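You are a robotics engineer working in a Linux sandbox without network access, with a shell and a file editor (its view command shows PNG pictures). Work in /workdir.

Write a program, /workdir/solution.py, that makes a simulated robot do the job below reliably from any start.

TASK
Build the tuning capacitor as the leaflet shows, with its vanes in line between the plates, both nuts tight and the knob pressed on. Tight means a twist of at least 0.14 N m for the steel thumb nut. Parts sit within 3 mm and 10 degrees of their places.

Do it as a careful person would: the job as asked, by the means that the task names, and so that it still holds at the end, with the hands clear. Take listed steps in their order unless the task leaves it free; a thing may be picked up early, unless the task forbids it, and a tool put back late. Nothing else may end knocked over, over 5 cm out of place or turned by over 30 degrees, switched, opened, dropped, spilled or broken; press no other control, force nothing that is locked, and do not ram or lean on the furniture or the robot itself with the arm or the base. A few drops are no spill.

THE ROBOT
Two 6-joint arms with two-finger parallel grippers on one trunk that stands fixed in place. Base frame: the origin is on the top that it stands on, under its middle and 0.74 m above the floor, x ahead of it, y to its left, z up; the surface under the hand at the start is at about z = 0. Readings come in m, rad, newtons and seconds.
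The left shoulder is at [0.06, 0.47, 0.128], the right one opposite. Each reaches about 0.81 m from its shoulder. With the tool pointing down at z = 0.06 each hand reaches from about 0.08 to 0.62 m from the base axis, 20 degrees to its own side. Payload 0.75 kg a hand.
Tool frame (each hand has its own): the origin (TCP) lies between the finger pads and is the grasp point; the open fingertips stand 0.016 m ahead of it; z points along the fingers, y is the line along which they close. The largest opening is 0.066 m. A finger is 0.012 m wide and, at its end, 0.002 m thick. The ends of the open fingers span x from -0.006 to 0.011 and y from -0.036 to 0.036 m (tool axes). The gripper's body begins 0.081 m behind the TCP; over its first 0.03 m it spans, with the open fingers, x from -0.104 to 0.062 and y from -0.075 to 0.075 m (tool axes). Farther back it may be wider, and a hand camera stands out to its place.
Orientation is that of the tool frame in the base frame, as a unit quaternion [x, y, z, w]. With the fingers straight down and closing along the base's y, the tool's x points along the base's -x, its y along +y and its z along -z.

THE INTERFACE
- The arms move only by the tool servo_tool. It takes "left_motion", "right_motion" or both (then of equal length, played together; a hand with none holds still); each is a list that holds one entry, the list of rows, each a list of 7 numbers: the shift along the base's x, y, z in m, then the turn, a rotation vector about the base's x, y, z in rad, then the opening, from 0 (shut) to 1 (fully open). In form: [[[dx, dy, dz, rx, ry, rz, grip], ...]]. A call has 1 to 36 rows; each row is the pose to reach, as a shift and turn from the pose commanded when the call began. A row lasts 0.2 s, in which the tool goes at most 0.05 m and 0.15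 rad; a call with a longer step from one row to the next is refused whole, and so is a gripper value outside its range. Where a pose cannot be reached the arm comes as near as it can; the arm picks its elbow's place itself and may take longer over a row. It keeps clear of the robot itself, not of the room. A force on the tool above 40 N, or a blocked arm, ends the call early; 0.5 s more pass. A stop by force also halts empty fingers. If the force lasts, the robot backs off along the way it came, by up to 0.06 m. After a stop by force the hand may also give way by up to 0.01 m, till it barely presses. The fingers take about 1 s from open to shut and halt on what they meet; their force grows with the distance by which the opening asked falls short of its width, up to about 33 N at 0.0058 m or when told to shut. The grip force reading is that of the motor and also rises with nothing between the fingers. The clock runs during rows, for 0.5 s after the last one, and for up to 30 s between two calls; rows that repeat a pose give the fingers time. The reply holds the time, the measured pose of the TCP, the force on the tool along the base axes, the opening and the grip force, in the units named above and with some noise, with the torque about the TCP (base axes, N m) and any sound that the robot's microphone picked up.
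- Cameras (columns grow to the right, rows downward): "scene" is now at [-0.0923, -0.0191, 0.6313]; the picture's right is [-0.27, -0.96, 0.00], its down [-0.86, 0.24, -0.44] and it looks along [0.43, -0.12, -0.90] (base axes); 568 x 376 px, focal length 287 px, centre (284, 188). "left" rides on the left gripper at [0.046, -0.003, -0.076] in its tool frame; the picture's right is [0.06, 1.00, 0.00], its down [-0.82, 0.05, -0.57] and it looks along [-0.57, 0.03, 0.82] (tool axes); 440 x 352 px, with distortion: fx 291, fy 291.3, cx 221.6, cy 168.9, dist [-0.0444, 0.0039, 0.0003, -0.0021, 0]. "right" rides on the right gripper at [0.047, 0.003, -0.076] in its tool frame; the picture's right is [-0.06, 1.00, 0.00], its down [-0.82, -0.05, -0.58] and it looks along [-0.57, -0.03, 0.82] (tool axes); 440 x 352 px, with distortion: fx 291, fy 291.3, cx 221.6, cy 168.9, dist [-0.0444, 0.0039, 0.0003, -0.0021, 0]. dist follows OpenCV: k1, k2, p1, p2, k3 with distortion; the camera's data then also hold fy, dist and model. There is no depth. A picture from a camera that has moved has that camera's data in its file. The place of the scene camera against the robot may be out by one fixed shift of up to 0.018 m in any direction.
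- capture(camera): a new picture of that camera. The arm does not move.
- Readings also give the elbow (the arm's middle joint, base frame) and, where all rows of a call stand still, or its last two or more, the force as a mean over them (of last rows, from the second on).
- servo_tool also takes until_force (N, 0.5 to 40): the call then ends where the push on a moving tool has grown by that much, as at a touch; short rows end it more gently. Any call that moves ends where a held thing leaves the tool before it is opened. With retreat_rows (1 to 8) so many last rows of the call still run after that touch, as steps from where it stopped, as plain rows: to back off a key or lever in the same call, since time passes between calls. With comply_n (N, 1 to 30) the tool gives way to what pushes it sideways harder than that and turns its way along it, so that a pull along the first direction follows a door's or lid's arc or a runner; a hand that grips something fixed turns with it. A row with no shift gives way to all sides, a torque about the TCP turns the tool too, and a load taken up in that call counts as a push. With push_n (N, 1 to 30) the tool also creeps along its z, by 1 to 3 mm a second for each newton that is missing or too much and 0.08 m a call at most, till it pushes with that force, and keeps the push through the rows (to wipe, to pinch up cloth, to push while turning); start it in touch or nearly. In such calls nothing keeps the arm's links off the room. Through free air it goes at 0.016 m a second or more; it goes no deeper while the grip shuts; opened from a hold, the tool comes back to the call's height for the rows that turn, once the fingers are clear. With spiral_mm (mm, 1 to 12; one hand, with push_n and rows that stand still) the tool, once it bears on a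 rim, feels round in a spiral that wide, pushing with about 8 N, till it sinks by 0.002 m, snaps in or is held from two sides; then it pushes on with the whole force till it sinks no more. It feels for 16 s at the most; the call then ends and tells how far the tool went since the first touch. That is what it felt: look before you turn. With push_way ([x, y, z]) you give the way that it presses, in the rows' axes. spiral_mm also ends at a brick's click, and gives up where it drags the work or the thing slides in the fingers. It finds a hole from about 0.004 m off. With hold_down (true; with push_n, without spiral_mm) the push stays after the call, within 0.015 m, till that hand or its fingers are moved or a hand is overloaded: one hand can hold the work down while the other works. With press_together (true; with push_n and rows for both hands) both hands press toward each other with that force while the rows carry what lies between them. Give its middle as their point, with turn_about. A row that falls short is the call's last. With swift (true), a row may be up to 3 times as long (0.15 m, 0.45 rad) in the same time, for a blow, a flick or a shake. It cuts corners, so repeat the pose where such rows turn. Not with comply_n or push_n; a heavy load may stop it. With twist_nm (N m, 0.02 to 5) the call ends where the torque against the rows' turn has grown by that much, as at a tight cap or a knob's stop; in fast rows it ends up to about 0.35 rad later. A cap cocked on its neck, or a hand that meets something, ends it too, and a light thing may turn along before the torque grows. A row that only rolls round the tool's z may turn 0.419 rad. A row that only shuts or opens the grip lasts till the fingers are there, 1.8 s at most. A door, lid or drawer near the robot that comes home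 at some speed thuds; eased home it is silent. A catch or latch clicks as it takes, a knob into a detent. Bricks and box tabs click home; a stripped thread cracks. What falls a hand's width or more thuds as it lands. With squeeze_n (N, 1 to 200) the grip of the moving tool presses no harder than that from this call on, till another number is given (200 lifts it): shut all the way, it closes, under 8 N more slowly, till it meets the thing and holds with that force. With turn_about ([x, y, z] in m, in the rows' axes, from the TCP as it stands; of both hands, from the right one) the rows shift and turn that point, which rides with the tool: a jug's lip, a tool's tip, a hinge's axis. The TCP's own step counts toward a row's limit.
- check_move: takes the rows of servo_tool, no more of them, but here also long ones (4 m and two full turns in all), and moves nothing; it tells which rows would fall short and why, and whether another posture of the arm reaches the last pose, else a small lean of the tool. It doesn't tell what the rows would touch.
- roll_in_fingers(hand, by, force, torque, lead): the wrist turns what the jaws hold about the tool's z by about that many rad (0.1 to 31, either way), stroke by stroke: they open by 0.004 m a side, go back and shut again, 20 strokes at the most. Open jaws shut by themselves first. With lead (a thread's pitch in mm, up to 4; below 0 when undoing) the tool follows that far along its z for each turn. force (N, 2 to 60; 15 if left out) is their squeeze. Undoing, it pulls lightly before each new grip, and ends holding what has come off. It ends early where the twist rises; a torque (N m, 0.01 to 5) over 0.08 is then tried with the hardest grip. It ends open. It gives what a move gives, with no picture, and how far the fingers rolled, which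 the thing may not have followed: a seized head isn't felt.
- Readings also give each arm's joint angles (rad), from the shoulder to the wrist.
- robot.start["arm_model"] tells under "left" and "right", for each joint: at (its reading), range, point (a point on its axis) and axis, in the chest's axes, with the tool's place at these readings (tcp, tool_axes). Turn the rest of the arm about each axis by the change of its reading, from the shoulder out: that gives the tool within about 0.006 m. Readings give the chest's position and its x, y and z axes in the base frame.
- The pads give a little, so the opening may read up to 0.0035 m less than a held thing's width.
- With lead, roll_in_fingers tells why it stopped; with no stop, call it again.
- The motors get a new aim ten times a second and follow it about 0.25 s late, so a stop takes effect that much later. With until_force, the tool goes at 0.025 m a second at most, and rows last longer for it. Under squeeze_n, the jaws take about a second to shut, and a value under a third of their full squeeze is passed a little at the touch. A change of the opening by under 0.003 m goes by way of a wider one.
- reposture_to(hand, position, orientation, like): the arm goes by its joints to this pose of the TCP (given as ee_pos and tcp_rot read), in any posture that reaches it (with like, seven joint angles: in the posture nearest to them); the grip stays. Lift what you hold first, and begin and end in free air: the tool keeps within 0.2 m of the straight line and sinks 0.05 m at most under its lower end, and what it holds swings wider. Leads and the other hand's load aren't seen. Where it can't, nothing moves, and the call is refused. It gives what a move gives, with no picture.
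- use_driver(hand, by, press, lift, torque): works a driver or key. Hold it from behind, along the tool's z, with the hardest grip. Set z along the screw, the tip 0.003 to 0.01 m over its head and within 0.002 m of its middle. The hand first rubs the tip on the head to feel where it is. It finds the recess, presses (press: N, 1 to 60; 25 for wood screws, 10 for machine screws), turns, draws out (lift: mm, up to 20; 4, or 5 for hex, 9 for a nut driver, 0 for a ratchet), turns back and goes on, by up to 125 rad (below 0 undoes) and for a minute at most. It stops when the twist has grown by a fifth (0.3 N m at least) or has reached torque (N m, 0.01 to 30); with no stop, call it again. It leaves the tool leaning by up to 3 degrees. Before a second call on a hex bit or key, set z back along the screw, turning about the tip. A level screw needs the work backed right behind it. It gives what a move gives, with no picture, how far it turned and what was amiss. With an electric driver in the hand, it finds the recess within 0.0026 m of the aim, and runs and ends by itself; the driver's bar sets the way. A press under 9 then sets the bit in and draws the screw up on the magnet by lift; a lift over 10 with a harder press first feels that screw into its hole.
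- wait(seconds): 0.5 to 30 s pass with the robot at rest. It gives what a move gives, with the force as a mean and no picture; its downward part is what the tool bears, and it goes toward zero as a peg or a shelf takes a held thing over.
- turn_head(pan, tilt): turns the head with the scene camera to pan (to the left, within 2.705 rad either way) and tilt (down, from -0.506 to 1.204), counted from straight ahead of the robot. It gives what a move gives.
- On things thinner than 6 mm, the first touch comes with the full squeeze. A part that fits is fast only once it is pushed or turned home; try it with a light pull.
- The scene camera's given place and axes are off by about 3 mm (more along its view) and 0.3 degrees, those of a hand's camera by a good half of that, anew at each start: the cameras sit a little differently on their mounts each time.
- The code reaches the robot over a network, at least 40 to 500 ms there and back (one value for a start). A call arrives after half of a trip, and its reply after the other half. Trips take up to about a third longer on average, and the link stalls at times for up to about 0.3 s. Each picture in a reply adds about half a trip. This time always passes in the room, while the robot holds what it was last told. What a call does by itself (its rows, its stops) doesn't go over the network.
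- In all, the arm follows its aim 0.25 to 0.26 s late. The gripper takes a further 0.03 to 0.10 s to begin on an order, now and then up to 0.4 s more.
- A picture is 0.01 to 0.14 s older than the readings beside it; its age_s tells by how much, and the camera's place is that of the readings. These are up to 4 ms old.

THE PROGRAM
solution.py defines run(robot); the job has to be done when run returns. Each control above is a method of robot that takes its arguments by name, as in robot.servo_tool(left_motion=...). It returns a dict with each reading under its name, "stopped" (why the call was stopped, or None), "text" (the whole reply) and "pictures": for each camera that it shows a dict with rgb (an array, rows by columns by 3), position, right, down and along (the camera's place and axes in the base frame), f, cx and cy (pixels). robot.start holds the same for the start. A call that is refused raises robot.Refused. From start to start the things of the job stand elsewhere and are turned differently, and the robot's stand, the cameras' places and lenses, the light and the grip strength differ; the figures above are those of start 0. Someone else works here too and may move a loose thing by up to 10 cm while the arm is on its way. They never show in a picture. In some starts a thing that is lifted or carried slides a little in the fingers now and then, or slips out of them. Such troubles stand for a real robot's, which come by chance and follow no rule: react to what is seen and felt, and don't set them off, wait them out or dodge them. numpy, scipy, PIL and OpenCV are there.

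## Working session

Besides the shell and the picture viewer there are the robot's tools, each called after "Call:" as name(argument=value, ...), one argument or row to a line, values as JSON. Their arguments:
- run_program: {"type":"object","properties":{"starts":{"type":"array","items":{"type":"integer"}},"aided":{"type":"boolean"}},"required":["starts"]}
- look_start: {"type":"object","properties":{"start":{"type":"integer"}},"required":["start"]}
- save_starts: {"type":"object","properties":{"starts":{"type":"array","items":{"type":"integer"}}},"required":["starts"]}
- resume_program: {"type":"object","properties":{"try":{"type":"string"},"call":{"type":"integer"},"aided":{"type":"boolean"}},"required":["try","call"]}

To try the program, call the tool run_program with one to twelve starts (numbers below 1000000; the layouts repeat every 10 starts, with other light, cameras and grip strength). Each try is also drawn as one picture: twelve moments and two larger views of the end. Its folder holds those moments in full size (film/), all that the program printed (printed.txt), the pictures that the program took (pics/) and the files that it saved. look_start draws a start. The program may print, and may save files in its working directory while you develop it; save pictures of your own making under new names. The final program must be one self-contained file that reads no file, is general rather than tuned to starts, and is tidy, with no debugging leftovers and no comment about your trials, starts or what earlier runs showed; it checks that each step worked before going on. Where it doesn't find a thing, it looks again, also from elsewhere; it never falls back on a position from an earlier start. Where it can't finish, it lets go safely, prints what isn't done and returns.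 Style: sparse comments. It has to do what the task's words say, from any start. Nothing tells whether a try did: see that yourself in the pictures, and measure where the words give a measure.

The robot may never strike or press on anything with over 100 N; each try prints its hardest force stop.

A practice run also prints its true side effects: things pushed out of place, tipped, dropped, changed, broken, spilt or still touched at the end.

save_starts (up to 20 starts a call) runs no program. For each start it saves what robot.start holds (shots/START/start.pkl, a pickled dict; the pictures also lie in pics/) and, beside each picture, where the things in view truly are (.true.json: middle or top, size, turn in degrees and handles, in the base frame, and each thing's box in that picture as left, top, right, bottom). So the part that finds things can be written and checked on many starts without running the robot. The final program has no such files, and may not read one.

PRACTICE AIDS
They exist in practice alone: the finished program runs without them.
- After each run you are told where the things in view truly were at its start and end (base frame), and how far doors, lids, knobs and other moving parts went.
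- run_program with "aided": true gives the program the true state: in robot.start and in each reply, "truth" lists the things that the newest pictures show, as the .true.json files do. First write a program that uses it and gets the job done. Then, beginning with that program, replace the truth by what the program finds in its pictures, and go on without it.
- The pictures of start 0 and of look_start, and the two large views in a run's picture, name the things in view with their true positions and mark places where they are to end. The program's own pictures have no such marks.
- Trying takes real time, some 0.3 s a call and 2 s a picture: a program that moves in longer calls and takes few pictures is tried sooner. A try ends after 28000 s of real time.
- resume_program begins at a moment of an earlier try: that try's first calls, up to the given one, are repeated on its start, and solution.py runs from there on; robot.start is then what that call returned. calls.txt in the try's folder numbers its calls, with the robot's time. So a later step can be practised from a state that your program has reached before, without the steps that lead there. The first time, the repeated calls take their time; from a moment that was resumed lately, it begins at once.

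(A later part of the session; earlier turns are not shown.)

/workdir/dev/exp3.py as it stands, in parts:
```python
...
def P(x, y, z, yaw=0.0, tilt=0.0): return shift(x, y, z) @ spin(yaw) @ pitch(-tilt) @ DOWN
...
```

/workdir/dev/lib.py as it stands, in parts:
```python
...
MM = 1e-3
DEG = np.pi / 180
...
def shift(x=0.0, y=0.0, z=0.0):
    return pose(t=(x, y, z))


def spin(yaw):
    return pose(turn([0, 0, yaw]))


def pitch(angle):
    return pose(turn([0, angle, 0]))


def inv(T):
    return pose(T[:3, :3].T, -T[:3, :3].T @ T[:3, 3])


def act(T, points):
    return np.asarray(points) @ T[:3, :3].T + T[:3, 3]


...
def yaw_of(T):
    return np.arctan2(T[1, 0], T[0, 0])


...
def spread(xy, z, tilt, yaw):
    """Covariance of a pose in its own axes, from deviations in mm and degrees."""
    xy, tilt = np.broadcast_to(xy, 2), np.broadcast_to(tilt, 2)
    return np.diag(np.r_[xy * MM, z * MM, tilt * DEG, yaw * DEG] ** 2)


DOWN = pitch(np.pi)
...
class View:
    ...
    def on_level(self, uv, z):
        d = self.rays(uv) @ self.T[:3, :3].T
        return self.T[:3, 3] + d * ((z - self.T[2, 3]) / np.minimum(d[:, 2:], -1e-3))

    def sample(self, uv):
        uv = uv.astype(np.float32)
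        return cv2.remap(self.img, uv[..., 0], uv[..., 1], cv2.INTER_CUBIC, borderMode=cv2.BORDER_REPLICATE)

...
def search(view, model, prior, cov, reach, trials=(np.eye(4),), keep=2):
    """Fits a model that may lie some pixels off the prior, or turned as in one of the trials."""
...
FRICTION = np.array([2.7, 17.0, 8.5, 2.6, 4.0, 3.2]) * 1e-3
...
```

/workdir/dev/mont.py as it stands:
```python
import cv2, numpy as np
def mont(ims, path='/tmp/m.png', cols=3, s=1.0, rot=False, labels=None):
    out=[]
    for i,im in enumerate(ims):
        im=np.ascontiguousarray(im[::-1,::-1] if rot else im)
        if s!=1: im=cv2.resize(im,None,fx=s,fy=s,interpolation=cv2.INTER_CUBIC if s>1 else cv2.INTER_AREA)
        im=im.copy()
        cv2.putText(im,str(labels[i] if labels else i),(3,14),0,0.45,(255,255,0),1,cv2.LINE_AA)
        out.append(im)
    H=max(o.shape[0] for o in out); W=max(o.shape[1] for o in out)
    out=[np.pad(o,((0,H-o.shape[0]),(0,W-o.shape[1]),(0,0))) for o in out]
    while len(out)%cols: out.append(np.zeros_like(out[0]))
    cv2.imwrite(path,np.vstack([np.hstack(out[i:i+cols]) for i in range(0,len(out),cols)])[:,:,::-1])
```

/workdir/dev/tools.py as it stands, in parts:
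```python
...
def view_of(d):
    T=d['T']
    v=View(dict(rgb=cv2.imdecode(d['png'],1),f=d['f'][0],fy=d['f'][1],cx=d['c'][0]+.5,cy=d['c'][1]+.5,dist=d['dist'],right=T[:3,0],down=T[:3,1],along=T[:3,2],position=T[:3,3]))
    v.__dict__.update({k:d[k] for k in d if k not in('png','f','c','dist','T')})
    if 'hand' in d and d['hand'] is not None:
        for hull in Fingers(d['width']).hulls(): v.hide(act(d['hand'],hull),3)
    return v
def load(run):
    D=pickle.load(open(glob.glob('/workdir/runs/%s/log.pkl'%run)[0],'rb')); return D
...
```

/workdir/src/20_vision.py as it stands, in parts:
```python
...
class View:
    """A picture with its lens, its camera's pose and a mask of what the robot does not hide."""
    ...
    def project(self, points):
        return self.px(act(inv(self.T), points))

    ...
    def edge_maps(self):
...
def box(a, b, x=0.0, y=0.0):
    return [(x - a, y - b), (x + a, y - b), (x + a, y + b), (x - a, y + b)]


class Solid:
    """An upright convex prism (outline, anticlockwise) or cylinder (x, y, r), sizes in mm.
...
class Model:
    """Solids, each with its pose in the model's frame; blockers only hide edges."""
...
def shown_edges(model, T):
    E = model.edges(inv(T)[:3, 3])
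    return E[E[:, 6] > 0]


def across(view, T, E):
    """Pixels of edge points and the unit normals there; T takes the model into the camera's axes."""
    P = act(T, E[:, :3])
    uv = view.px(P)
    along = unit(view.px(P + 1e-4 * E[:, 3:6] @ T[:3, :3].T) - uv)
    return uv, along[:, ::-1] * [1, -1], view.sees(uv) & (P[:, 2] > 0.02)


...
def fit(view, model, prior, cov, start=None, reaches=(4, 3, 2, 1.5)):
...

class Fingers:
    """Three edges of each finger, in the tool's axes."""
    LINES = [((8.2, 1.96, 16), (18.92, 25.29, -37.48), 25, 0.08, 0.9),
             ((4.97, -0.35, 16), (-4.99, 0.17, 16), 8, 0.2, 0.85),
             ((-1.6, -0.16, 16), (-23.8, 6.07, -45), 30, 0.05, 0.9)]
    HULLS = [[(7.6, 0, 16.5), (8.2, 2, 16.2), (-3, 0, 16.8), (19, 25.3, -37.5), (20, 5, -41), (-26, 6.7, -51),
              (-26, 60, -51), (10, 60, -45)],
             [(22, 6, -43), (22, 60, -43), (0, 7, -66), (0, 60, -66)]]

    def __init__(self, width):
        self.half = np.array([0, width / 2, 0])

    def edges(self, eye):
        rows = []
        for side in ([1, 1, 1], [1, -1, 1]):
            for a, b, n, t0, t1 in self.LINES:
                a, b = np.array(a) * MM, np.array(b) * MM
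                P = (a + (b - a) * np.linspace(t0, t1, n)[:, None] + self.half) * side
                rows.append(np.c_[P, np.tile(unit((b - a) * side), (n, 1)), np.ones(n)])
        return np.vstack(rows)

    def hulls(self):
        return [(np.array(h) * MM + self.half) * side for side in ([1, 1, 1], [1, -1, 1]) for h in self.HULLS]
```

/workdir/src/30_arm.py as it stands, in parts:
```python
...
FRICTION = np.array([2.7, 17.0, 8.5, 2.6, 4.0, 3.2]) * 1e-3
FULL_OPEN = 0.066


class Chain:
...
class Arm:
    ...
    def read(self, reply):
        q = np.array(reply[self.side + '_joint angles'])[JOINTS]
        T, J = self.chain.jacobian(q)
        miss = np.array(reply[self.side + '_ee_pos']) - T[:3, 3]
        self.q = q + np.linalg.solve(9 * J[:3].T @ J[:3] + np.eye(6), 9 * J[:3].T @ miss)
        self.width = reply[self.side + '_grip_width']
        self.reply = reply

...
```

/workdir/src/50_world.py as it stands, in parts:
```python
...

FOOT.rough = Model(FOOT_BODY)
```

View /tmp/m.png

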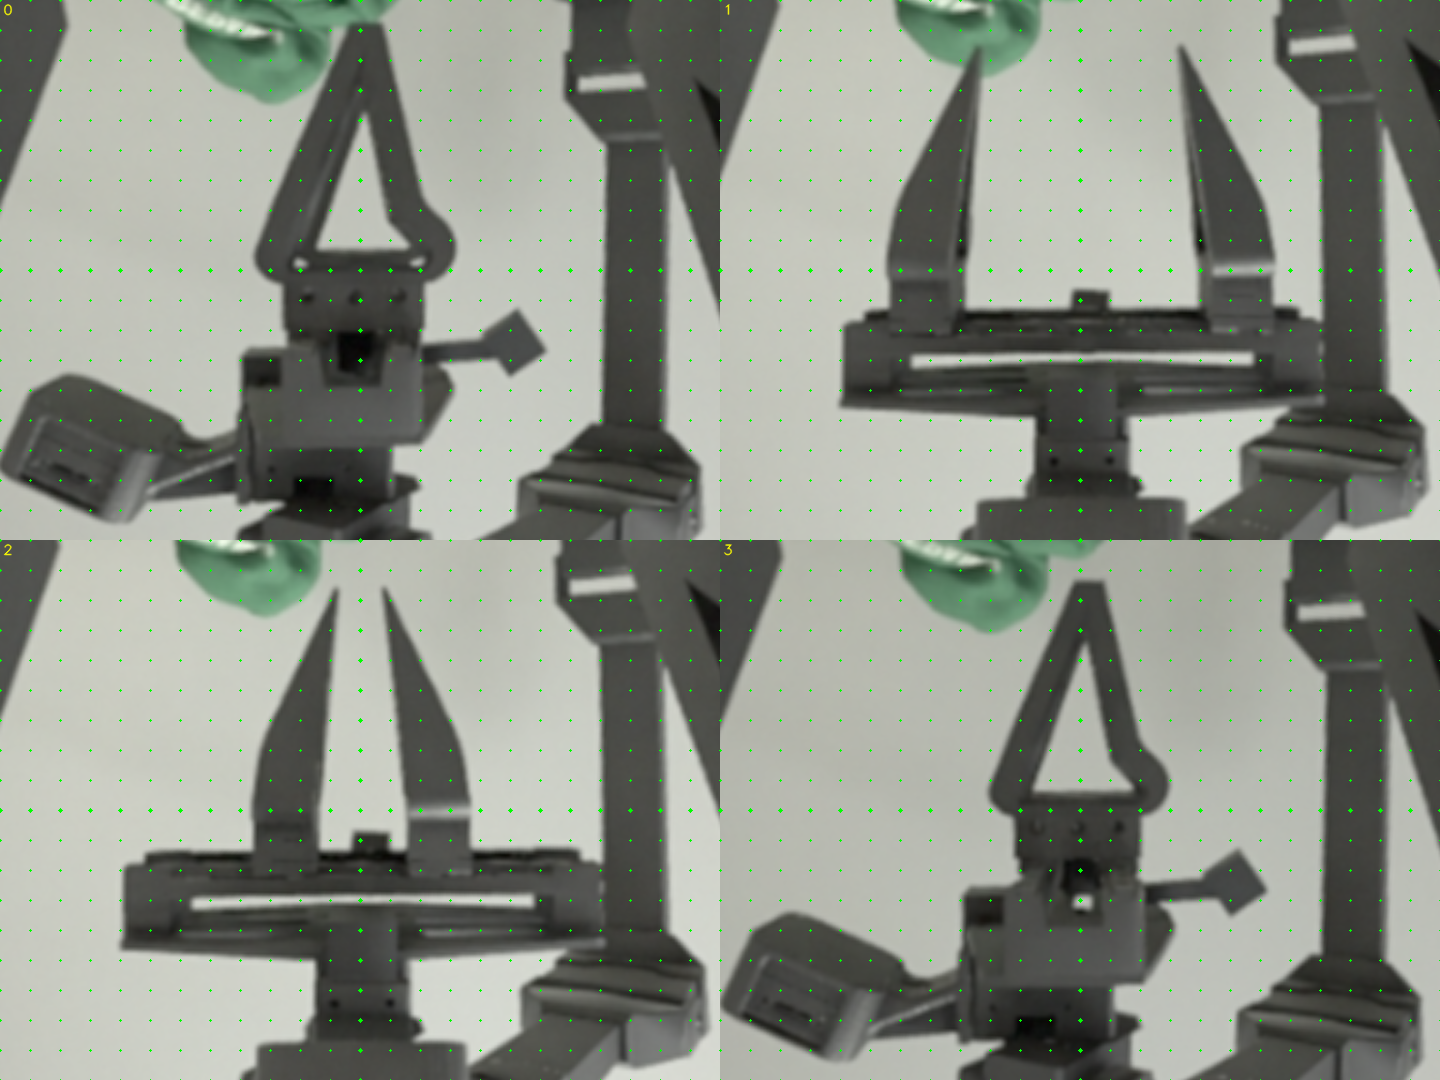

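```bash
cd /workdir && cat > src/40_parts.py <<'E'


# ---------------------------------------------------------------- the parts (sizes in mm, z from the underside)

class Kind:
    """A sort of part: its shape, the turn after which it looks alike, and where the fingers take it."""

    def __init__(self, name, solids, period=0.0, width=0, tips=0, grips=None, raised=(0,), extra=()):
        self.name, self.period, self.width = name, period, width * MM
        self.model = Model(solids)
        self.standing = Model(list(solids) + list(extra))
        corners = self.model.corners()
        self.radius, self.height = np.linalg.norm(corners[:, :2], axis=1).max(), corners[:, 2].max()
        self.raised = [z * MM for z in raised]
        grips = grips or [(0, 0, yaw) for yaw in np.arange(24) * 15]
        self.grips = [shift(x * MM, y * MM, tips * MM) @ spin(yaw * DEG) @ DOWN @ inv(TIPS) for x, y, yaw in grips]

    def yaws(self, step):
        count = int(self.period * self.radius / step) + 1
        return np.arange(count) * self.period / count


def mirrored(half):
    return [(x, -y) for x, y in half] + half[::-1]


POSTS = [(11, 56), (11, -56)]
BUSH = (-17, 0)
POST_TOP = 115 * MM
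FOOT_BODY = [Solid(box(55, 85), 0, 14, use='tc', step=4), Solid((*BUSH, 11.8), 14, 27.8, [(*BUSH, 4.4)], step=2)]
FOOT_BODY += [Solid((*p, 8.4), 14, 27.9, step=2) for p in POSTS]
RODS = [Solid((*p, 2.85), 28, 113.6, use='s', step=3) for p in POSTS]
RODS += [Solid((*p, 2.0), 113.6, 114.6, use='t') for p in POSTS]
FOOT = Kind('foot', FOOT_BODY, 2 * np.pi, extra=RODS)
BOARD = Kind('board', [Solid(box(160, 290), 0, 9, use='tc', step=12)], np.pi)

SHAFT = Kind('shaft', [Solid((0, 0, 8.9), 21.5, 30.5, use='tcs', step=2), Solid(box(3.95, 3.95), 30.5, 76, use='s'),
                       Solid((0, 0, 3.75), 76, 116.2, use='s'), Solid((0, 0, 2.7), 116.2, 118, use='t'),
                       Solid((0, 0, 3.8), 0, 21.5, use='s')],
             np.pi / 2, 8, 60, [(0, 0, yaw) for yaw in (0, 90, 180, 270)],
             extra=[Solid((0, 0, 11.9), 0, 21.2, use='cs')])
PLATE = Kind('plate', [Solid(mirrored([(-15, 66), (10, 66), (28, 42)]), 0, 2, [(0, 56, 3.3), (0, -56, 3.3)], 'tch', 3)],
             2 * np.pi, 43, -3, [(6.5, y, yaw) for y in (33, -33) for yaw in (90, 270)], (10, 0))
END_PLATE = Kind('end plate', [Solid(mirrored([(-39, 12), (-8, 68), (19, 68)]), 0, 6,
                                     [(0, 56, 4.1), (0, -56, 4.1), (-28, 0, 4.1)], 'tch', 3)],
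                 2 * np.pi, 58, -2, [(-10, 0, 90), (-10, 0, 270)], (10, 0))
VANE = Kind('vane', [Solid([(45.8 * np.sin(a), -45.8 * np.cos(a)) for a in np.linspace(0, np.pi, 25)], 0, 2, (), 'tc', 4),
                     Solid((0, 0, 9.8), 2, 16, [box(4.4, 4.4)], 'tcsh', 2)], 2 * np.pi, 20, 5)
SLEEVE = Kind('sleeve', [Solid((0, 0, 6.85), 0, 13.9, [(0, 0, 3.7)], step=1.6)], 0, 14, 4)
NUT = Kind('nut', [Solid((0, 0, 10.6), 0, 14, [(0, 0, 3.6)], 'tcsh', 2)], 0, 22, 4)
KNOB = Kind('knob', [Solid((0, 0, 17.7), 0, 19.8, use='tsb', step=3), Solid((0, 0, 9.9), 22.5, 22.6, use='tc', step=2)],
            0, 36, 5)


def on_its_side(kind):
    solid = kind.model.solids[0][0]
    radius = solid.shape[2]
    lying = Kind('lying ' + kind.name, [(solid, shift(z=radius) @ pitch(np.pi / 2) @ shift(z=-solid.z1 / 2))],
                 np.pi, kind.width / MM, 0, [(0, 0, 0)])
    lying.upright = kind
    return lying


LYING = {kind: on_its_side(kind) for kind in (SLEEVE, NUT)}
E
python3 - <<'E'
import re
p='/workdir/src/30_arm.py'; s=open(p).read()
s=s.replace("FULL_OPEN = 0.066\n","FULL_OPEN = 0.066\nTIPS = shift(2 * MM, 0, 16.5 * MM)\n"); open(p,'w').write(s)
p='/workdir/src/50_world.py'; s=open(p).read()
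s=s.replace("\n\nFOOT.rough = Model(FOOT_BODY)\n",""); open(p,'w').write(s)
p='/workdir/src/20_vision.py'; s=open(p).read()
s=s.replace('''class Fingers:''','''def scan(view, kind, z, centre, size, step):
    """The best places for a part that rests at this height in a square: rows of merit, x, y and yaw."""
    half, rim = int(size / 2 / step) + 1, int(kind.radius / step) + 2
    axis = np.arange(-half - rim, half + rim + 1) * step
    grid = np.stack(np.meshgrid(axis + centre[0], axis + centre[1], [0.0], indexing='ij'), -1)[:, :, 0]
    maps, pixels, warped = view.edge_maps(), {}, {}
    best, best_yaw = np.zeros((2, 2 * half + 1, 2 * half + 1), np.float32)
    for yaw in kind.yaws(1.6 * step):
        T = inv(view.T) @ shift(*centre, z) @ spin(yaw)
        E = shown_edges(kind.standing, T)
        E = E[::len(E) // 70 + 1]
        normal = across(view, T, E)[1]
        bins = np.rint(np.arctan2(normal[:, 1], normal[:, 0]) * 8 / np.pi).astype(int) % 8
        total = np.zeros_like(best)
        for (i, j, level), k in zip(np.rint(act(spin(yaw), E[:, :3]) / step).astype(int).tolist(), bins):
            if level not in pixels:
                pixels[level] = (view.project(grid + [0, 0, z + level * step]) + 80).astype(np.float32)
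            if (level, k) not in warped:
                warped[level, k] = cv2.remap(maps[k], pixels[level], None, cv2.INTER_LINEAR, borderValue=0.2)
            total += warped[level, k][rim + i:rim + i + 2 * half + 1, rim + j:rim + j + 2 * half + 1]
        total /= len(E)
        best_yaw[total > best] = yaw
        best = np.maximum(best, total)
    i, j = np.nonzero(best >= cv2.dilate(best, np.ones((9, 9), np.uint8)))
    rows = np.c_[best[i, j], grid[i + rim, j + rim, :2], best_yaw[i, j]]
    return rows[np.argsort(-rows[:, 0])[:3]]


def brass(view):
    """Mask of what is coloured like brass."""
    hue, saturation, value = cv2.split(cv2.cvtColor(view.img / 255, cv2.COLOR_RGB2HSV))
    return ((hue > 33) & (hue < 62) & (saturation > 0.5) & (value > 0.1) & (view.free > 0)).astype(np.uint8)


class Fingers:''')
open(p,'w').write(s)
E
cat > /tmp/a.py <<'E'
exec(open('/workdir/dev/tools.py').read())
import time,json
for s in range(0,20,3):
    st=pickle.load(open(f'shots/{s}/start.pkl','rb')); v=View(st['pictures']['scene'])
    tiles=[(x,y) for x in np.arange(0,.45,.16) for y in np.arange(-.4,.3,.16)]
    print('start',s,v.f)
    for kind,z in [(FOOT,.009),(PLATE,.019),(END_PLATE,.019),(VANE,.009),(SHAFT,.009),(KNOB,.009),(NUT,.009)]:
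        t=time.time(); rows=np.vstack([scan(v,kind,z,c,.16,.0025 if kind.radius>.03 else .0015) for c in tiles]); rows=rows[np.argsort(-rows[:,0])][:5]
        out=[]
        for m,x,y,a in rows:
            f=fit(v,kind.standing,inv(v.T)@shift(x,y,z)@spin(a),spread(3,3,.3,3),reaches=(2,1.5,1.5))
            out.append('%.2f/%.2f(%d,%d,%d)'%(m,f.score,x*1e3,y*1e3,a/DEG))
        print('  ',kind.name,'%.1fs'%(time.time()-t),*out)
E
python3 /tmp/a.py
```

```text
start 0 [287. 287.]
   foot 9.9s 0.60/0.94(200,-57,0) 0.32/0.46(160,-102,267) 0.32/0.48(175,-70,229) 0.32/0.32(285,310,110) 0.32/0.40(397,-150,332)
   plate 1.2s 0.69/1.00(102,152,0) 0.65/1.00(182,152,0) 0.59/1.00(262,149,0) 0.59/1.00(342,149,0) 0.56/0.61(347,-57,178)
   end plate 1.1s 0.67/1.00(342,-57,0) 0.50/0.73(342,149,181) 0.48/0.59(105,152,181) 0.48/0.61(185,152,181) 0.45/0.63(265,149,181)
   vane 1.0s 0.61/0.96(97,-297,0) 0.58/0.98(187,-297,0) 0.54/0.92(275,-295,4) 0.52/0.54(190,-57,144) 0.51/0.67(102,-47,324)Traceback (most recent call last):
  File "/tmp/a.py", line 8, in <module>
    t=time.time(); rows=np.vstack([scan(v,kind,z,c,.16,.0025 if kind.radius>.03 else .0015) for c in tiles]); rows=rows[np.argsort(-rows[:,0])][:5]
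                                   ~~~~^^^^^^^^^^^^^^^^^^^^^^^^^^^^^^^^^^^^^^^^^^^^^^^^^^^^
  File "<string>", line 361, in scan
ValueError: operands could not be broadcast together with shapes (109,109) (108,109) (109,109) 
```

```bash
cd /workdir && sed -i 's/corners = self.model.corners()/corners = self.standing.corners()/' src/40_parts.py && sed -i 's/(FOOT,.009),//' /tmp/a.py && python3 /tmp/a.py
```

```text
start 0 [287. 287.]
   plate 1.6s 0.69/1.00(102,152,0) 0.65/1.00(182,152,0) 0.59/1.00(262,149,0) 0.59/1.00(342,149,0) 0.56/0.61(347,-57,178)
   end plate 1.7s 0.67/1.00(342,-57,0) 0.50/0.73(342,149,181) 0.48/0.59(105,152,181) 0.48/0.61(185,152,181) 0.45/0.63(265,149,181)
   vane 1.1s 0.61/0.96(97,-297,0) 0.58/0.98(187,-297,0) 0.54/0.92(275,-295,4) 0.52/0.54(190,-57,144) 0.51/0.67(102,-47,324)
   shaft 1.1s 0.56/0.68(-16,-20,78) 0.52/0.42(-33,-35,67) 0.52/0.60(212,-113,78) 0.51/0.64(211,0,11) 0.50/0.38(211,-1,67)
   knob 0.3s 0.66/1.00(103,-113,0) 0.57/0.32(185,-56,0) 0.43/0.39(350,-110,0) 0.42/0.40(100,12,0) 0.42/0.45(100,-47,0)
   nut 0.2s 0.71/0.94(190,-59,0) 0.68/1.00(104,13,0) 0.68/1.00(104,-47,0) 0.63/0.90(107,-114,0) 0.58/0.60(218,-1,0)
start 3 [281. 281.]
   plate 1.0s 0.65/1.00(87,157,0) 0.65/1.00(87,157,0) 0.62/1.00(167,157,0) 0.62/1.00(167,157,0) 0.59/1.00(247,157,0)
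   end plate 1.1s 0.65/0.98(327,-52,0) 0.51/0.70(330,157,181) 0.51/0.70(330,157,181) 0.47/0.60(90,154,181) 0.47/0.61(90,157,181)
   vane 1.0s 0.57/0.95(87,-292,0) 0.56/0.95(175,-292,0) 0.50/0.96(82,-290,0) 0.48/0.70(90,-42,304) 0.48/0.39(175,-55,214)
   shaft 1.0s 0.51/0.48(197,-107,67) 0.51/0.70(318,-178,67) 0.49/0.60(197,3,67) 0.48/0.37(-37,-35,67) 0.47/0.47(399,-225,67)
   knob 0.2s 0.59/1.00(91,-108,0) 0.56/0.39(170,-51,0) 0.41/0.49(86,-41,0) 0.41/0.46(392,-189,0) 0.40/0.42(335,-104,0)
   nut 0.1s 0.67/0.87(176,-53,0) 0.63/1.00(91,-42,0) 0.62/1.00(98,4,0) 0.57/0.80(94,-110,0) 0.56/0.49(203,4,0)
start 6 [246.7 246.7]
   plate 1.0s 0.67/1.00(105,144,0) 0.61/1.00(185,144,0) 0.58/1.00(267,144,0) 0.57/1.00(347,144,0) 0.54/0.64(350,-67,178)
   end plate 1.1s 0.64/1.00(345,-67,0) 0.52/0.80(347,142,178) 0.50/0.70(107,144,181) 0.48/0.69(267,142,178) 0.48/0.67(187,144,181)
   vane 0.9s 0.58/0.93(100,-305,0) 0.52/0.89(190,-305,0) 0.51/0.51(192,-65,144) 0.51/0.70(107,4,164) 0.50/0.74(107,-55,304)
   shaft 0.9s 0.50/0.69(-16,-29,0) 0.50/0.58(-25,-35,67) 0.49/0.38(73,164,11) 0.47/0.55(341,-401,56) 0.47/0.49(76,-295,11)
   knob 0.2s 0.64/0.96(106,-120,0) 0.60/0.33(190,-65,0) 0.47/0.42(351,-119,0) 0.44/0.59(103,7,0) 0.43/0.62(103,-54,0)
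   nut 0.1s 0.70/1.00(193,-68,0) 0.67/1.00(107,4,0) 0.66/1.00(106,-56,0) 0.64/0.94(109,-123,0) 0.60/0.25(106,43,0)
start 9 [228. 228.]
   plate 1.6s 0.67/1.00(90,157,0) 0.66/1.00(90,157,0) 0.63/1.00(170,157,0) 0.63/1.00(170,157,0) 0.59/1.00(250,154,0)
   end plate 1.6s 0.66/1.00(330,-52,0) 0.53/0.79(330,154,181) 0.52/0.70(90,154,181) 0.52/0.73(330,157,181) 0.51/0.67(90,157,181)
   vane 1.6s 0.57/0.91(85,-292,4) 0.54/0.91(175,-292,4) 0.53/0.90(82,-290,4) 0.50/0.49(177,-52,144) 0.49/0.61(92,-110,90)
   shaft 1.5s 0.55/0.46(106,-346,78) 0.55/0.40(33,-223,0) 0.53/0.35(34,-165,0) 0.51/0.43(60,-282,0) 0.49/0.54(-81,-319,67)
   knob 0.3s 0.67/0.98(91,-107,0) 0.64/0.39(172,-51,0) 0.47/0.60(88,-41,0) 0.43/0.56(86,16,0) 0.41/0.45(338,-107,0)
   nut 0.2s 0.67/0.95(178,-53,0) 0.63/0.89(94,-110,0) 0.62/1.00(92,18,0) 0.62/1.00(92,-42,0) 0.58/0.29(-33,-99,0)
start 12 [247.4 247.4]
   plate 1.7s 0.67/1.00(102,149,0) 0.62/1.00(182,149,0) 0.59/1.00(342,149,0) 0.59/1.00(262,149,0) 0.57/0.64(347,-60,181)
   end plate 1.8s 0.66/1.00(342,-60,0) 0.53/0.67(342,147,181) 0.50/0.65(102,147,181) 0.48/0.64(182,147,181) 0.48/0.72(262,147,181)
   vane 1.6s 0.62/0.98(100,-300,0) 0.59/0.92(187,-300,0) 0.51/0.60(190,-60,144) 0.50/0.63(107,-117,84) 0.49/0.71(105,9,294)
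   shaft 1.6s 0.53/0.49(-67,-160,33) 0.53/0.39(48,-273,0) 0.52/0.47(-67,-172,33) 0.51/0.75(-18,-24,22) 0.49/0.85(336,-187,67)
   knob 0.3s 0.64/1.00(104,-116,0) 0.59/0.30(187,-59,0) 0.44/0.62(97,-38,0) 0.44/0.41(353,-113,0) 0.42/0.53(100,10,0)
   nut 0.2s 0.69/1.00(190,-62,0) 0.65/1.00(98,-38,0) 0.63/1.00(104,10,0) 0.63/1.00(107,-117,0) 0.55/0.37(-12,-198,0)
start 15 [218.8 218.8]
   plate 1.8s 0.63/1.00(90,147,0) 0.59/1.00(170,149,0) 0.56/1.00(250,149,0) 0.55/1.00(332,149,0) 0.54/0.66(337,-62,181)
   end plate 1.5s 0.62/1.00(332,-62,3) 0.50/0.77(332,149,184) 0.49/0.73(90,147,181) 0.46/0.46(387,322,12) 0.46/0.73(172,149,181)
   vane 1.1s 0.56/0.99(87,-302,0) 0.53/0.94(177,-302,0) 0.50/0.89(265,-302,4) 0.49/0.59(177,-65,214) 0.48/0.71(92,-50,34)
   shaft 1.5s 0.51/0.47(-43,-35,56) 0.48/0.33(58,174,22) 0.48/0.69(-27,36,11) 0.47/0.57(-33,-30,67) 0.47/0.69(199,-3,45)
   knob 0.3s 0.64/1.00(100,-125,0) 0.59/0.37(175,-62,0) 0.45/0.44(338,-116,0) 0.43/0.57(88,-50,0) 0.42/0.39(67,-326,0)
   nut 0.2s 0.66/1.00(179,-63,0) 0.63/1.00(92,9,0) 0.61/1.00(92,-51,0) 0.60/0.87(103,-128,0) 0.52/0.37(-9,-87,0)
start 18 [251.4 251.4]
   plate 1.7s 0.65/1.00(82,152,0) 0.65/1.00(82,152,0) 0.61/1.00(162,152,0) 0.57/1.00(242,152,0) 0.57/1.00(242,152,0)
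   end plate 1.9s 0.63/0.99(322,-55,0) 0.50/0.68(322,152,181) 0.49/0.66(85,152,181) 0.49/0.65(82,152,181) 0.47/0.64(162,152,181)
   vane 1.6s 0.60/0.98(97,-290,84) 0.55/0.92(167,-295,0) 0.48/0.93(257,-295,4) 0.48/0.68(85,-47,304) 0.47/0.49(170,-57,125)
   shaft 1.6s 0.49/0.49(-39,-24,78) 0.48/0.38(52,175,78) 0.47/0.47(-52,-26,56) 0.47/0.35(39,169,0) 0.47/0.40(380,-159,67)
   knob 0.3s 0.60/0.96(85,-111,0) 0.57/0.40(166,-56,0) 0.52/0.96(81,-110,0) 0.43/0.40(326,-110,0) 0.42/0.55(81,15,0)
   nut 0.2s 0.65/0.95(169,-57,0) 0.63/1.00(85,13,0) 0.60/1.00(85,-45,0) 0.59/0.85(88,-113,0) 0.55/0.59(197,0,0)
```

```bash
cd /workdir && cat > /tmp/a.py <<'E'
exec(open('/workdir/dev/tools.py').read())
import time,json
ims=[]
for s in range(0,20):
    st=pickle.load(open(f'shots/{s}/start.pkl','rb')); v=View(st['pictures']['scene'])
    tr=[t for t in json.load(open(glob.glob(f'shots/{s}/pics/*scene*.true.json')[0]))['things'] if 'sleeve' in t['name']]
    hsv=cv2.cvtColor(v.img/255,cv2.COLOR_RGB2HSV)
    m=brass(v); n,lab,stt,cen=cv2.connectedComponentsWithStats(m)
    out=[];fp=[]
    for k in range(1,n):
        p=v.on_level(cen[k],.012)[0]; d=act(inv(v.T),p)[2]; area=stt[k,4]*(d/v.f[0]*1e3)**2
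        if not(-.1<p[0]<.45 and -.5<p[1]<.3) or area<25: continue
        dd=[np.linalg.norm(p[:2]-t['centre'][:2]) for t in tr]
        h=hsv[lab==k].mean(0)
        (out if min(dd)<.025 else fp).append('%d/%d/%.2f'%(area,h[0],h[1]) +('' if min(dd)<.025 else '@%d,%d'%tuple(p[:2]*1e3)))
    print(s,len(tr),len(out),*out,'| FP',*fp)
    if s in(1,4,7,12): 
        im=v.rgb.copy(); im[m>0]=(255,0,255); ims+=[im]
mont(ims,cols=2,s=1.3)
D=load('005_start0')
for d in D['views'][:5]+D['views'][20:22]:
    v=view_of(d); t=time.time()
    rows=np.vstack([scan(v,SHAFT,.009,(x,y),.1,.0015) for x in np.arange(0.05,.45,.1) for y in np.arange(-.4,.3,.1)]); rows=rows[np.argsort(-rows[:,0])][:5]
    print('%.1f'%(time.time()-t),*['%.2f/%.2f(%d,%d,%d)'%(m,fit(v,SHAFT.standing,inv(v.T)@shift(x,y,.009)@spin(a),spread(3,3,1,5),reaches=(2,1.5,1.5)).score,x*1e3,y*1e3,a/DEG) for m,x,y,a in rows])
E
python3 /tmp/a.py
```

```text
0 8 8 123/37/0.63 145/37/0.63 99/37/0.63 90/37/0.60 122/36/0.66 100/36/0.67 133/37/0.63 104/37/0.59 | FP 366/41/0.61@192,-58
1 8 10 135/41/0.57 36/38/0.63 54/42/0.61 25/45/0.61 121/40/0.64 39/36/0.61 25/44/0.57 70/39/0.59 35/39/0.57 139/39/0.64 | FP 290/41/0.62@188,-74
2 1 0 | FP 38/40/0.55@317,27 241/41/0.64@199,-66 43/38/0.58@58,-293 51/40/0.56@103,-173 49/38/0.56@57,-212 49/38/0.56@37,-257 39/40/0.61@-25,-300
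3 8 9 95/36/0.66 141/36/0.62 145/35/0.63 167/36/0.65 83/35/0.60 81/35/0.62 139/37/0.61 29/36/0.66 38/39/0.56 | FP 411/39/0.63@178,-53
4 7 8 112/35/0.60 88/39/0.61 82/40/0.57 102/38/0.59 53/42/0.58 47/38/0.62 66/41/0.61 33/39/0.55 | FP 119/38/0.60@196,-445 353/42/0.63@193,-72
5 1 1 71/35/0.58 | FP 64/37/0.55@286,-217 53/36/0.57@297,-152 347/38/0.63@173,-63 54/34/0.55@130,-182 108/38/0.54@29,-269 66/35/0.54@29,-236 96/35/0.58@-12,-293 60/38/0.57@-14,-90
6 8 8 74/37/0.57 85/38/0.58 81/38/0.56 50/37/0.55 63/37/0.58 91/38/0.58 52/39/0.66 50/40/0.62 | FP 299/41/0.63@195,-67
7 8 8 77/39/0.57 66/39/0.55 92/41/0.57 44/40/0.59 137/42/0.59 70/40/0.59 89/40/0.62 35/49/0.57 | FP 353/42/0.63@173,-63
8 1 1 129/35/0.59 | FP 126/34/0.60@327,47 123/35/0.61@295,44 398/38/0.62@200,-70 96/34/0.56@151,-178 111/35/0.60@194,42 105/35/0.60@143,51 120/34/0.61@6,-289 47/45/0.59@9,-81
9 3 0 | FP 189/43/0.63@181,-54
10 8 8 143/38/0.64 156/39/0.64 140/38/0.60 103/38/0.63 117/39/0.60 69/39/0.63 101/39/0.59 161/38/0.60 | FP 400/42/0.65@185,-54
11 8 9 172/40/0.62 121/39/0.62 107/39/0.64 170/40/0.65 105/38/0.63 46/38/0.65 31/37/0.62 112/38/0.61 146/39/0.60 | FP 399/42/0.62@182,-57
12 7 7 125/40/0.63 41/37/0.59 112/39/0.59 110/39/0.63 82/39/0.59 113/39/0.61 106/39/0.60 | FP 85/38/0.59@303,31 349/42/0.59@192,-62
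13 7 6 124/43/0.63 96/43/0.60 137/41/0.64 41/39/0.60 84/39/0.62 69/41/0.59 | FP 75/43/0.62@329,-236 309/43/0.63@185,-80
14 8 8 143/39/0.61 114/40/0.62 94/38/0.64 144/40/0.62 171/41/0.62 133/38/0.62 138/38/0.60 36/43/0.66 | FP 364/41/0.64@195,-62
15 4 5 156/36/0.63 123/37/0.57 100/39/0.63 46/42/0.62 124/36/0.61 | FP 94/36/0.57@304,-153 113/38/0.62@296,-217 345/40/0.63@180,-64 78/36/0.60@135,-181 45/45/0.64@-7,-88
16 8 8 126/39/0.60 116/40/0.61 121/41/0.61 130/39/0.61 95/39/0.61 87/39/0.64 78/39/0.60 102/39/0.64 | FP 408/40/0.65@187,-59
17 8 9 48/39/0.60 40/44/0.64 139/38/0.62 143/41/0.63 78/42/0.62 83/40/0.63 117/41/0.63 98/40/0.63 52/41/0.68 | FP 349/42/0.63@184,-76
18 6 6 139/37/0.60 96/37/0.58 128/37/0.60 107/37/0.61 125/36/0.62 140/36/0.62 | FP 116/37/0.58@299,57 403/39/0.64@172,-58 77/39/0.61@-18,-67
19 6 6 112/39/0.59 99/39/0.57 112/39/0.56 146/38/0.62 136/37/0.60 50/47/0.66 | FP 113/39/0.57@298,-245 112/38/0.59@225,-210 391/40/0.65@173,-74
2.1 0.40/0.34(205,-121,0) 0.35/0.39(205,-10,45) 0.33/0.11(175,-62,0) 0.32/0.35(201,-121,0) 0.32/0.23(136,-39,0)
2.1 0.51/0.84(326,-191,11) 0.37/0.27(347,-215,67) 0.37/0.28(359,-224,67) 0.37/0.35(201,-121,45) 0.36/0.30(203,-119,67)
2.1 0.40/0.41(203,-118,56) 0.38/0.44(202,-7,78) 0.32/0.24(99,-118,0) 0.31/0.14(198,-118,0) 0.31/0.25(99,-118,11)
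1.9 0.42/0.35(205,-119,11) 0.40/0.32(206,-7,22) 0.36/0.16(201,-119,22) 0.32/0.39(192,-128,33) 0.32/0.47(184,-130,33)
1.9 0.38/0.42(203,-121,78) 0.36/0.36(203,238,67) 0.35/0.33(203,4,78) 0.34/0.32(201,234,78) 0.33/0.26(198,-118,11)
1.9 0.43/0.58(332,-197,22) 0.31/0.55(262,-307,45) 0.31/0.11(305,-261,56) 0.30/0.19(287,-83,22) 0.29/0.27(272,-310,11)
1.9 0.46/0.60(332,-198,22) 0.40/0.28(377,-212,33) 0.38/0.30(386,-213,33) 0.31/0.32(266,-297,67) 0.27/0.25(289,-50,11)
```

View /tmp/m.png

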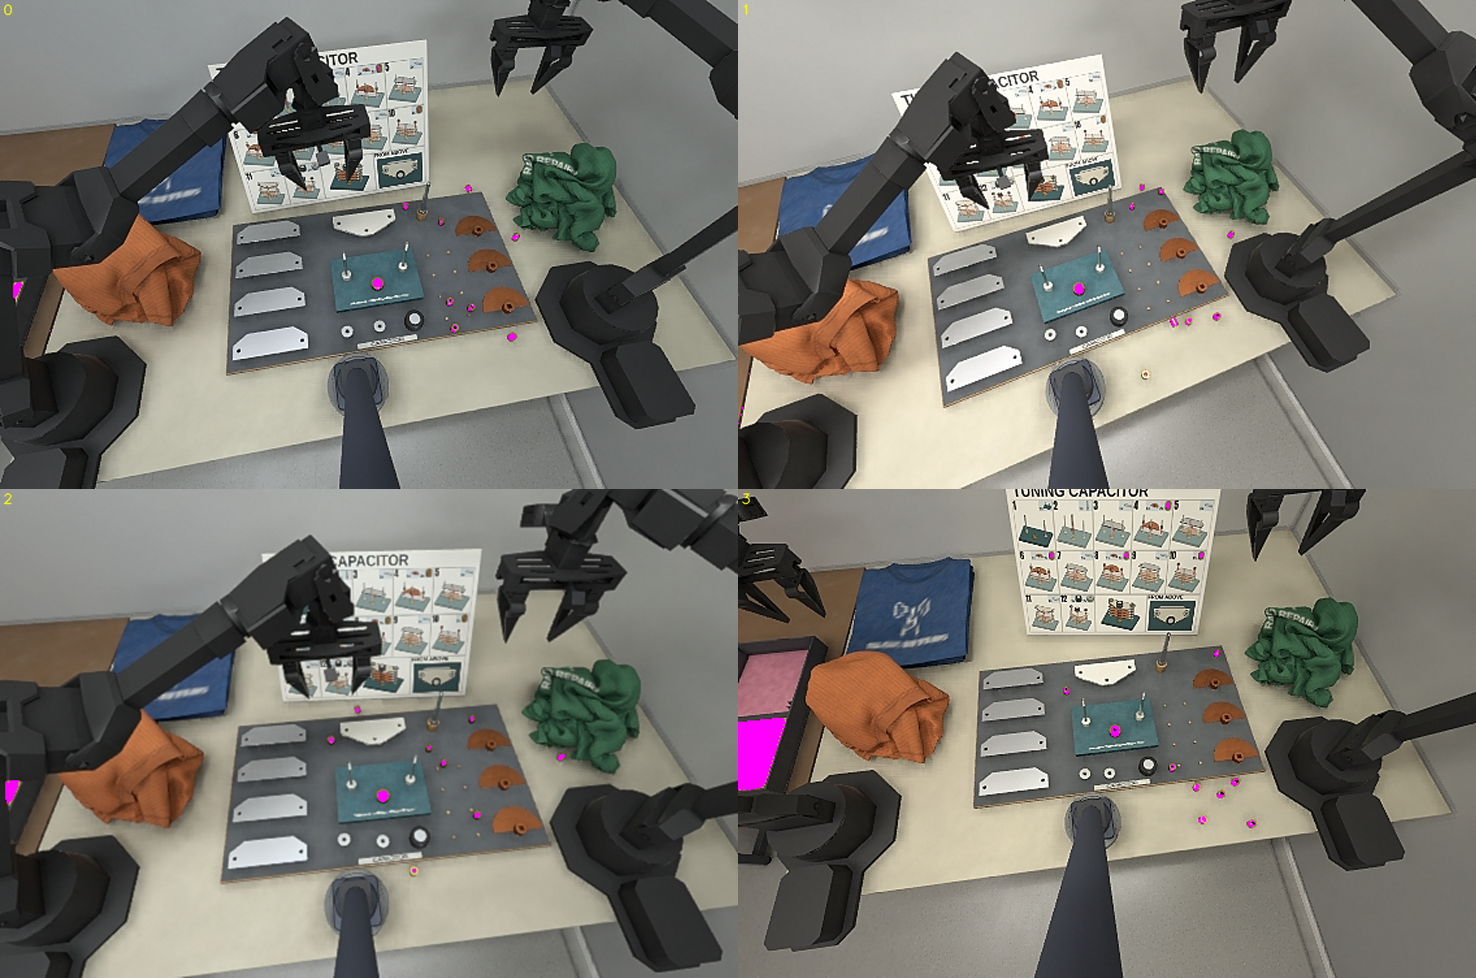

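```bash
cd /workdir && cat > /tmp/a.py <<'E'
exec(open('/workdir/dev/tools.py').read())
import time,json
for s in range(0,20):
    st=pickle.load(open(f'shots/{s}/start.pkl','rb')); v=View(st['pictures']['scene'])
    hsv=cv2.cvtColor(v.img/255,cv2.COLOR_RGB2HSV)
    m=((hsv[...,0]>165)&(hsv[...,0]<205)&(hsv[...,1]>.25)).astype(np.uint8)
    n,lab,stt,cen=cv2.connectedComponentsWithStats(m); k=1+stt[1:,4].argmax()
    p=v.on_level(cen[k],.023)[0]; t=time.time()
    mm,x,y,a=scan(v,FOOT,.009,p[:2],.04,.003)[0]
    f=fit(v,FOOT.standing,inv(v.T)@shift(x,y,.009)@spin(a),spread(5,10,.3,3),reaches=(3,2,1.5,1.5)); F=v.T@f.T
    v.T=shift(*(np.array([.191,-.064,.009])-F[:3,3]))@v.T
    b=search(v,BOARD.model,inv(v.T)@shift(.191,-.064,0),spread(30,1,.2,2),20); B=v.T@b.T
    g=np.stack(np.meshgrid(np.linspace(-.15,.15,20),np.linspace(-.28,.28,30),[.009]),-1)[:,:,0]
    grey=np.median(v.sample(v.project(act(B,g))).reshape(-1,3),0)
    hsv=cv2.cvtColor(v.img/255*np.float32(grey.mean()/grey),cv2.COLOR_RGB2HSV)
    def at(p,r=1):
        u=np.rint(v.project(np.array(p))).astype(int); h=hsv[u[1]-r:u[1]+r+1,u[0]-r:u[0]+r+1].reshape(-1,3); return np.median(h,0)
    print(s,'foot %.2f'%f.score,F[:3,3]*1e3,'%.1f'%(yaw_of(F)/DEG),'board %.2f'%b.score,B[:3,3]*1e3,grey,'teal',at([.17,-.01,.023]),'wood',at([.322,-.19,.022]),'bush',at([.168,-.064,.037]),'table',at([0.02,.2,0]),'cu',at([.2,-.28,.011]))
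E
python3 /tmp/a.py
```

```text
0 foot 0.94 [199.42 -57.3   11.66] -0.1 board 0.99 [216.45 -64.48  -1.05] [101.88 103.52 104.96] teal [187.3    0.28   0.52] wood [32.    0.46  0.53] bush [38.41  0.62  0.64] table [38.68  0.18  0.92] cu [21.76  0.67  0.57]
1 foot 0.93 [192.2  -71.26  15.45] 0.2 board 0.99 [216.53 -63.84  -0.95] [85.51 91.23 94.89] teal [186.75   0.29   0.45] wood [32.33  0.45  0.48] bush [37.88  0.64  0.52] table [37.1   0.19  0.82] cu [22.05  0.66  0.52]
2 foot 0.89 [201.67 -65.24  18.61] -0.0 board 0.97 [216.45 -65.08  -0.72] [101.32 105.73 109.04] teal [188.62   0.31   0.5 ] wood [32.15  0.45  0.56] bush [40.42  0.6   0.63] table [39.12  0.18  0.87] cu [22.    0.67  0.55]
3 foot 0.91 [185.46 -52.2   12.15] 0.3 board 0.92 [220.87 -63.92  -2.54] [75.9  74.64 74.19] teal [189.23   0.31   0.37] wood [32.76  0.46  0.46] bush [36.08  0.75  0.44] table [39.04  0.18  0.7 ] cu [21.86  0.68  0.4 ]
4 foot 0.90 [198.9  -69.92  15.28] 0.2 board 0.99 [216.23 -64.37  -0.89] [110.05 114.99 115.34] teal [187.     0.28   0.56] wood [31.01  0.45  0.56] bush [38.02  0.65  0.7 ] table [35.13  0.18  0.98] cu [21.48  0.67  0.63]
5 foot 0.89 [180.4  -61.99  10.36] 0.2 board 0.99 [216.33 -64.24  -1.16] [86.69 86.22 86.73] teal [186.53   0.3    0.41] wood [32.62  0.43  0.46] bush [37.91  0.7   0.49] table [38.94  0.18  0.77] cu [22.73  0.68  0.44]
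6 foot 0.89 [200.85 -65.38  14.74] -0.3 board 0.99 [216.45 -64.2   -1.35] [101.8  104.15 106.37] teal [186.68   0.29   0.5 ] wood [32.62  0.44  0.49] bush [39.8   0.63  0.62] table [39.    0.17  0.88] cu [22.28  0.67  0.57]
7 foot 0.91 [179.86 -61.05  15.73] -0.2 board 0.99 [216.84 -63.71  -1.11] [91.13 95.89 97.8 ] teal [187.82   0.29   0.47] wood [31.71  0.46  0.48] bush [39.18  0.7   0.57] table [40.03  0.17  0.84] cu [22.35  0.67  0.55]
8 foot 0.30 [ 230.82 -109.87    8.35] 70.1 board 0.98 [193.45 -22.83   2.13] [115.08 109.31 100.72] teal [184.48   0.28   0.45] wood [278.7    0.01   0.4 ] bush [188.41   0.3    0.46] table [37.36  0.16  0.88] cu [20.15  0.42  0.45]
9 foot 0.92 [186.8  -52.79  11.38] -0.1 board 0.99 [216.35 -64.55  -0.72] [ 86.92  97.48 108.07] teal [187.87   0.3    0.46] wood [32.18  0.46  0.56] bush [37.69  0.64  0.59] table [36.78  0.2   0.85] cu [21.73  0.67  0.52]
10 foot 0.93 [191.35 -52.72  16.31] 0.0 board 1.00 [216.12 -63.82  -0.31] [100.87 102.75  96.16] teal [188.46   0.29   0.5 ] wood [31.46  0.45  0.5 ] bush [37.46  0.67  0.58] table [35.43  0.17  0.85] cu [21.75  0.67  0.58]
11 foot 0.91 [189.9  -55.19  14.52] 0.1 board 0.98 [216.62 -64.02  -1.02] [83.59 87.31 87.01] teal [188.57   0.3    0.43] wood [31.64  0.47  0.45] bush [37.75  0.66  0.49] table [36.96  0.19  0.82] cu [21.95  0.67  0.48]
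12 foot 0.93 [199.5  -59.87  11.94] -0.1 board 0.99 [216.21 -64.5   -0.31] [96.54 99.28 96.59] teal [188.48   0.29   0.47] wood [32.08  0.46  0.53] bush [38.    0.58  0.59] table [35.73  0.18  0.85] cu [21.93  0.67  0.53]
13 foot 0.92 [192.09 -76.9   12.62] -0.1 board 0.97 [216.5  -64.62  -0.9 ] [76.46 84.62 89.16] teal [189.88   0.29   0.41] wood [31.74  0.48  0.4 ] bush [35.73  0.66  0.52] table [35.08  0.19  0.77] cu [21.89  0.68  0.45]
14 foot 0.92 [200.84 -59.85  16.08] 0.1 board 1.00 [216.33 -64.4   -0.76] [87.1  91.69 95.82] teal [188.04   0.3    0.45] wood [31.56  0.47  0.44] bush [37.72  0.67  0.59] table [36.91  0.19  0.82] cu [21.94  0.67  0.52]
15 foot 0.92 [186.84 -60.89  14.26] 0.1 board 0.96 [217.04 -64.19  -0.62] [86.4  86.3  84.68] teal [189.21   0.31   0.41] wood [32.23  0.47  0.44] bush [38.85  0.61  0.52] table [37.93  0.18  0.74] cu [22.54  0.68  0.45]
16 foot 0.94 [192.88 -58.42  14.23] -0.1 board 0.99 [216.61 -64.54  -0.85] [87.39 90.61 90.96] teal [188.36   0.3    0.45] wood [31.2   0.48  0.43] bush [37.62  0.7   0.56] table [36.86  0.18  0.83] cu [21.71  0.67  0.49]
17 foot 0.95 [189.26 -74.52  16.39] -0.4 board 1.00 [216.36 -64.3   -0.8 ] [81.7  86.99 88.92] teal [187.97   0.3    0.43] wood [31.08  0.43  0.47] bush [38.76  0.65  0.52] table [37.29  0.19  0.8 ] cu [22.08  0.67  0.47]
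18 foot 0.87 [180.53 -56.05   9.63] 0.0 board 0.91 [217.26 -64.56  -1.58] [75.36 75.09 73.57] teal [188.84   0.31   0.37] wood [31.77  0.45  0.45] bush [38.46  0.76  0.42] table [37.49  0.18  0.71] cu [21.95  0.68  0.41]
19 foot 0.88 [179.74 -70.96  15.59] -0.2 board 0.97 [216.81 -63.82  -1.44] [84.66 84.57 79.79] teal [188.8    0.31   0.4 ] wood [31.6   0.42  0.48] bush [39.09  0.65  0.49] table [38.46  0.17  0.71] cu [22.53  0.69  0.44]
```

```bash
cd /workdir && cat > /tmp/a.py <<'E'
exec(open('/workdir/dev/tools.py').read())
from scipy.optimize import minimize
seqs=[]
for r in ['005_start0','005_start10']:
  D=load(r)
  for side in ['left','right']:
    S=[]; tally=None
    for m in D['moves']:
        if m['side']!=side: continue
        if tally is None: tally=m['aim0'].copy()
        lead,last=m['aim0']-m['q0'],m['q0']; run=np.zeros(6); s=np.zeros(6)
        for q in m['path']:
            mv=abs(q-last)>4e-4; ns=np.where(mv,np.sign(q-last),s); run=np.where(ns!=s,0,run)+np.where(mv,abs(q-last),0); s=ns
            lead=np.where(mv,s*FRICTION,lead); last=np.where(mv,q,last)
        tally=tally+last+lead-m['aim0']
        S.append((m['q']-tally,s,run,abs(m['path'][-1]-m['q0']),len(m['path'])))
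    seqs.append(S)
def nll(p,j,out=False):
    n,k,k0,F0=np.exp(p); tot=0; res=[]; Fs=[]
    for S in seqs:
        x=np.array([0,F0]); P=np.diag([.02,.3*F0])**2
        for y,s,run,dq,L in S:
            P[0,0]+=(k*np.linalg.norm(dq[:5]))**2+k0**2
            if run[j]<.006: continue
            H=np.array([1,-s[j]]); v=H@P@H+n*n; e=y[j]-H@x; tot+=.5*np.log(v)+2.5*np.log(1+e*e/v/4); res.append((e,np.linalg.norm(dq[:5])<.25))
            K=P@H/v; x=x+K*e; P=P-np.outer(K,K)*v
        Fs.append(x[1])
    return (np.array(res),np.array(Fs)) if out else tot
for j in range(6):
    r=minimize(nll,np.log([.002,.005,.0005,FRICTION[j]]),args=(j,),method='Nelder-Mead'); res,Fs=nll(r.x,j,True)
    print(j,'noise,k,k0,F',np.exp(r.x)*1e3,'rms short/long %.1f %.1f'%(res[res[:,1]>0,0].std()*1e3,res[res[:,1]==0,0].std()*1e3),Fs*1e3)
E
python3 /tmp/a.py
```

```text
0 noise,k,k0,F [1.63 5.76 3.97 2.11] rms short/long 6.2 8.0 [2.13 2.77 2.09 2.27]
1 noise,k,k0,F [ 0.    0.    8.02 12.54] rms short/long 9.6 17.3 [16.05 12.66 15.96 13.63]
2 noise,k,k0,F [0.   0.   8.02 7.08] rms short/long 12.8 23.9 [8.59 8.52 5.77 8.89]
3 noise,k,k0,F [ 4.17  8.89 10.27  2.25] rms short/long 20.7 16.3 [2.24 2.47 2.14 2.43]
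4 noise,k,k0,F [0.   7.04 8.55 3.87] rms short/long 15.8 21.6 [4.22 2.92 2.88 3.65]
5 noise,k,k0,F [ 5.48 17.48  0.    0.78] rms short/long 10.6 13.9 [0.83 0.7  0.81 0.6 ]
```

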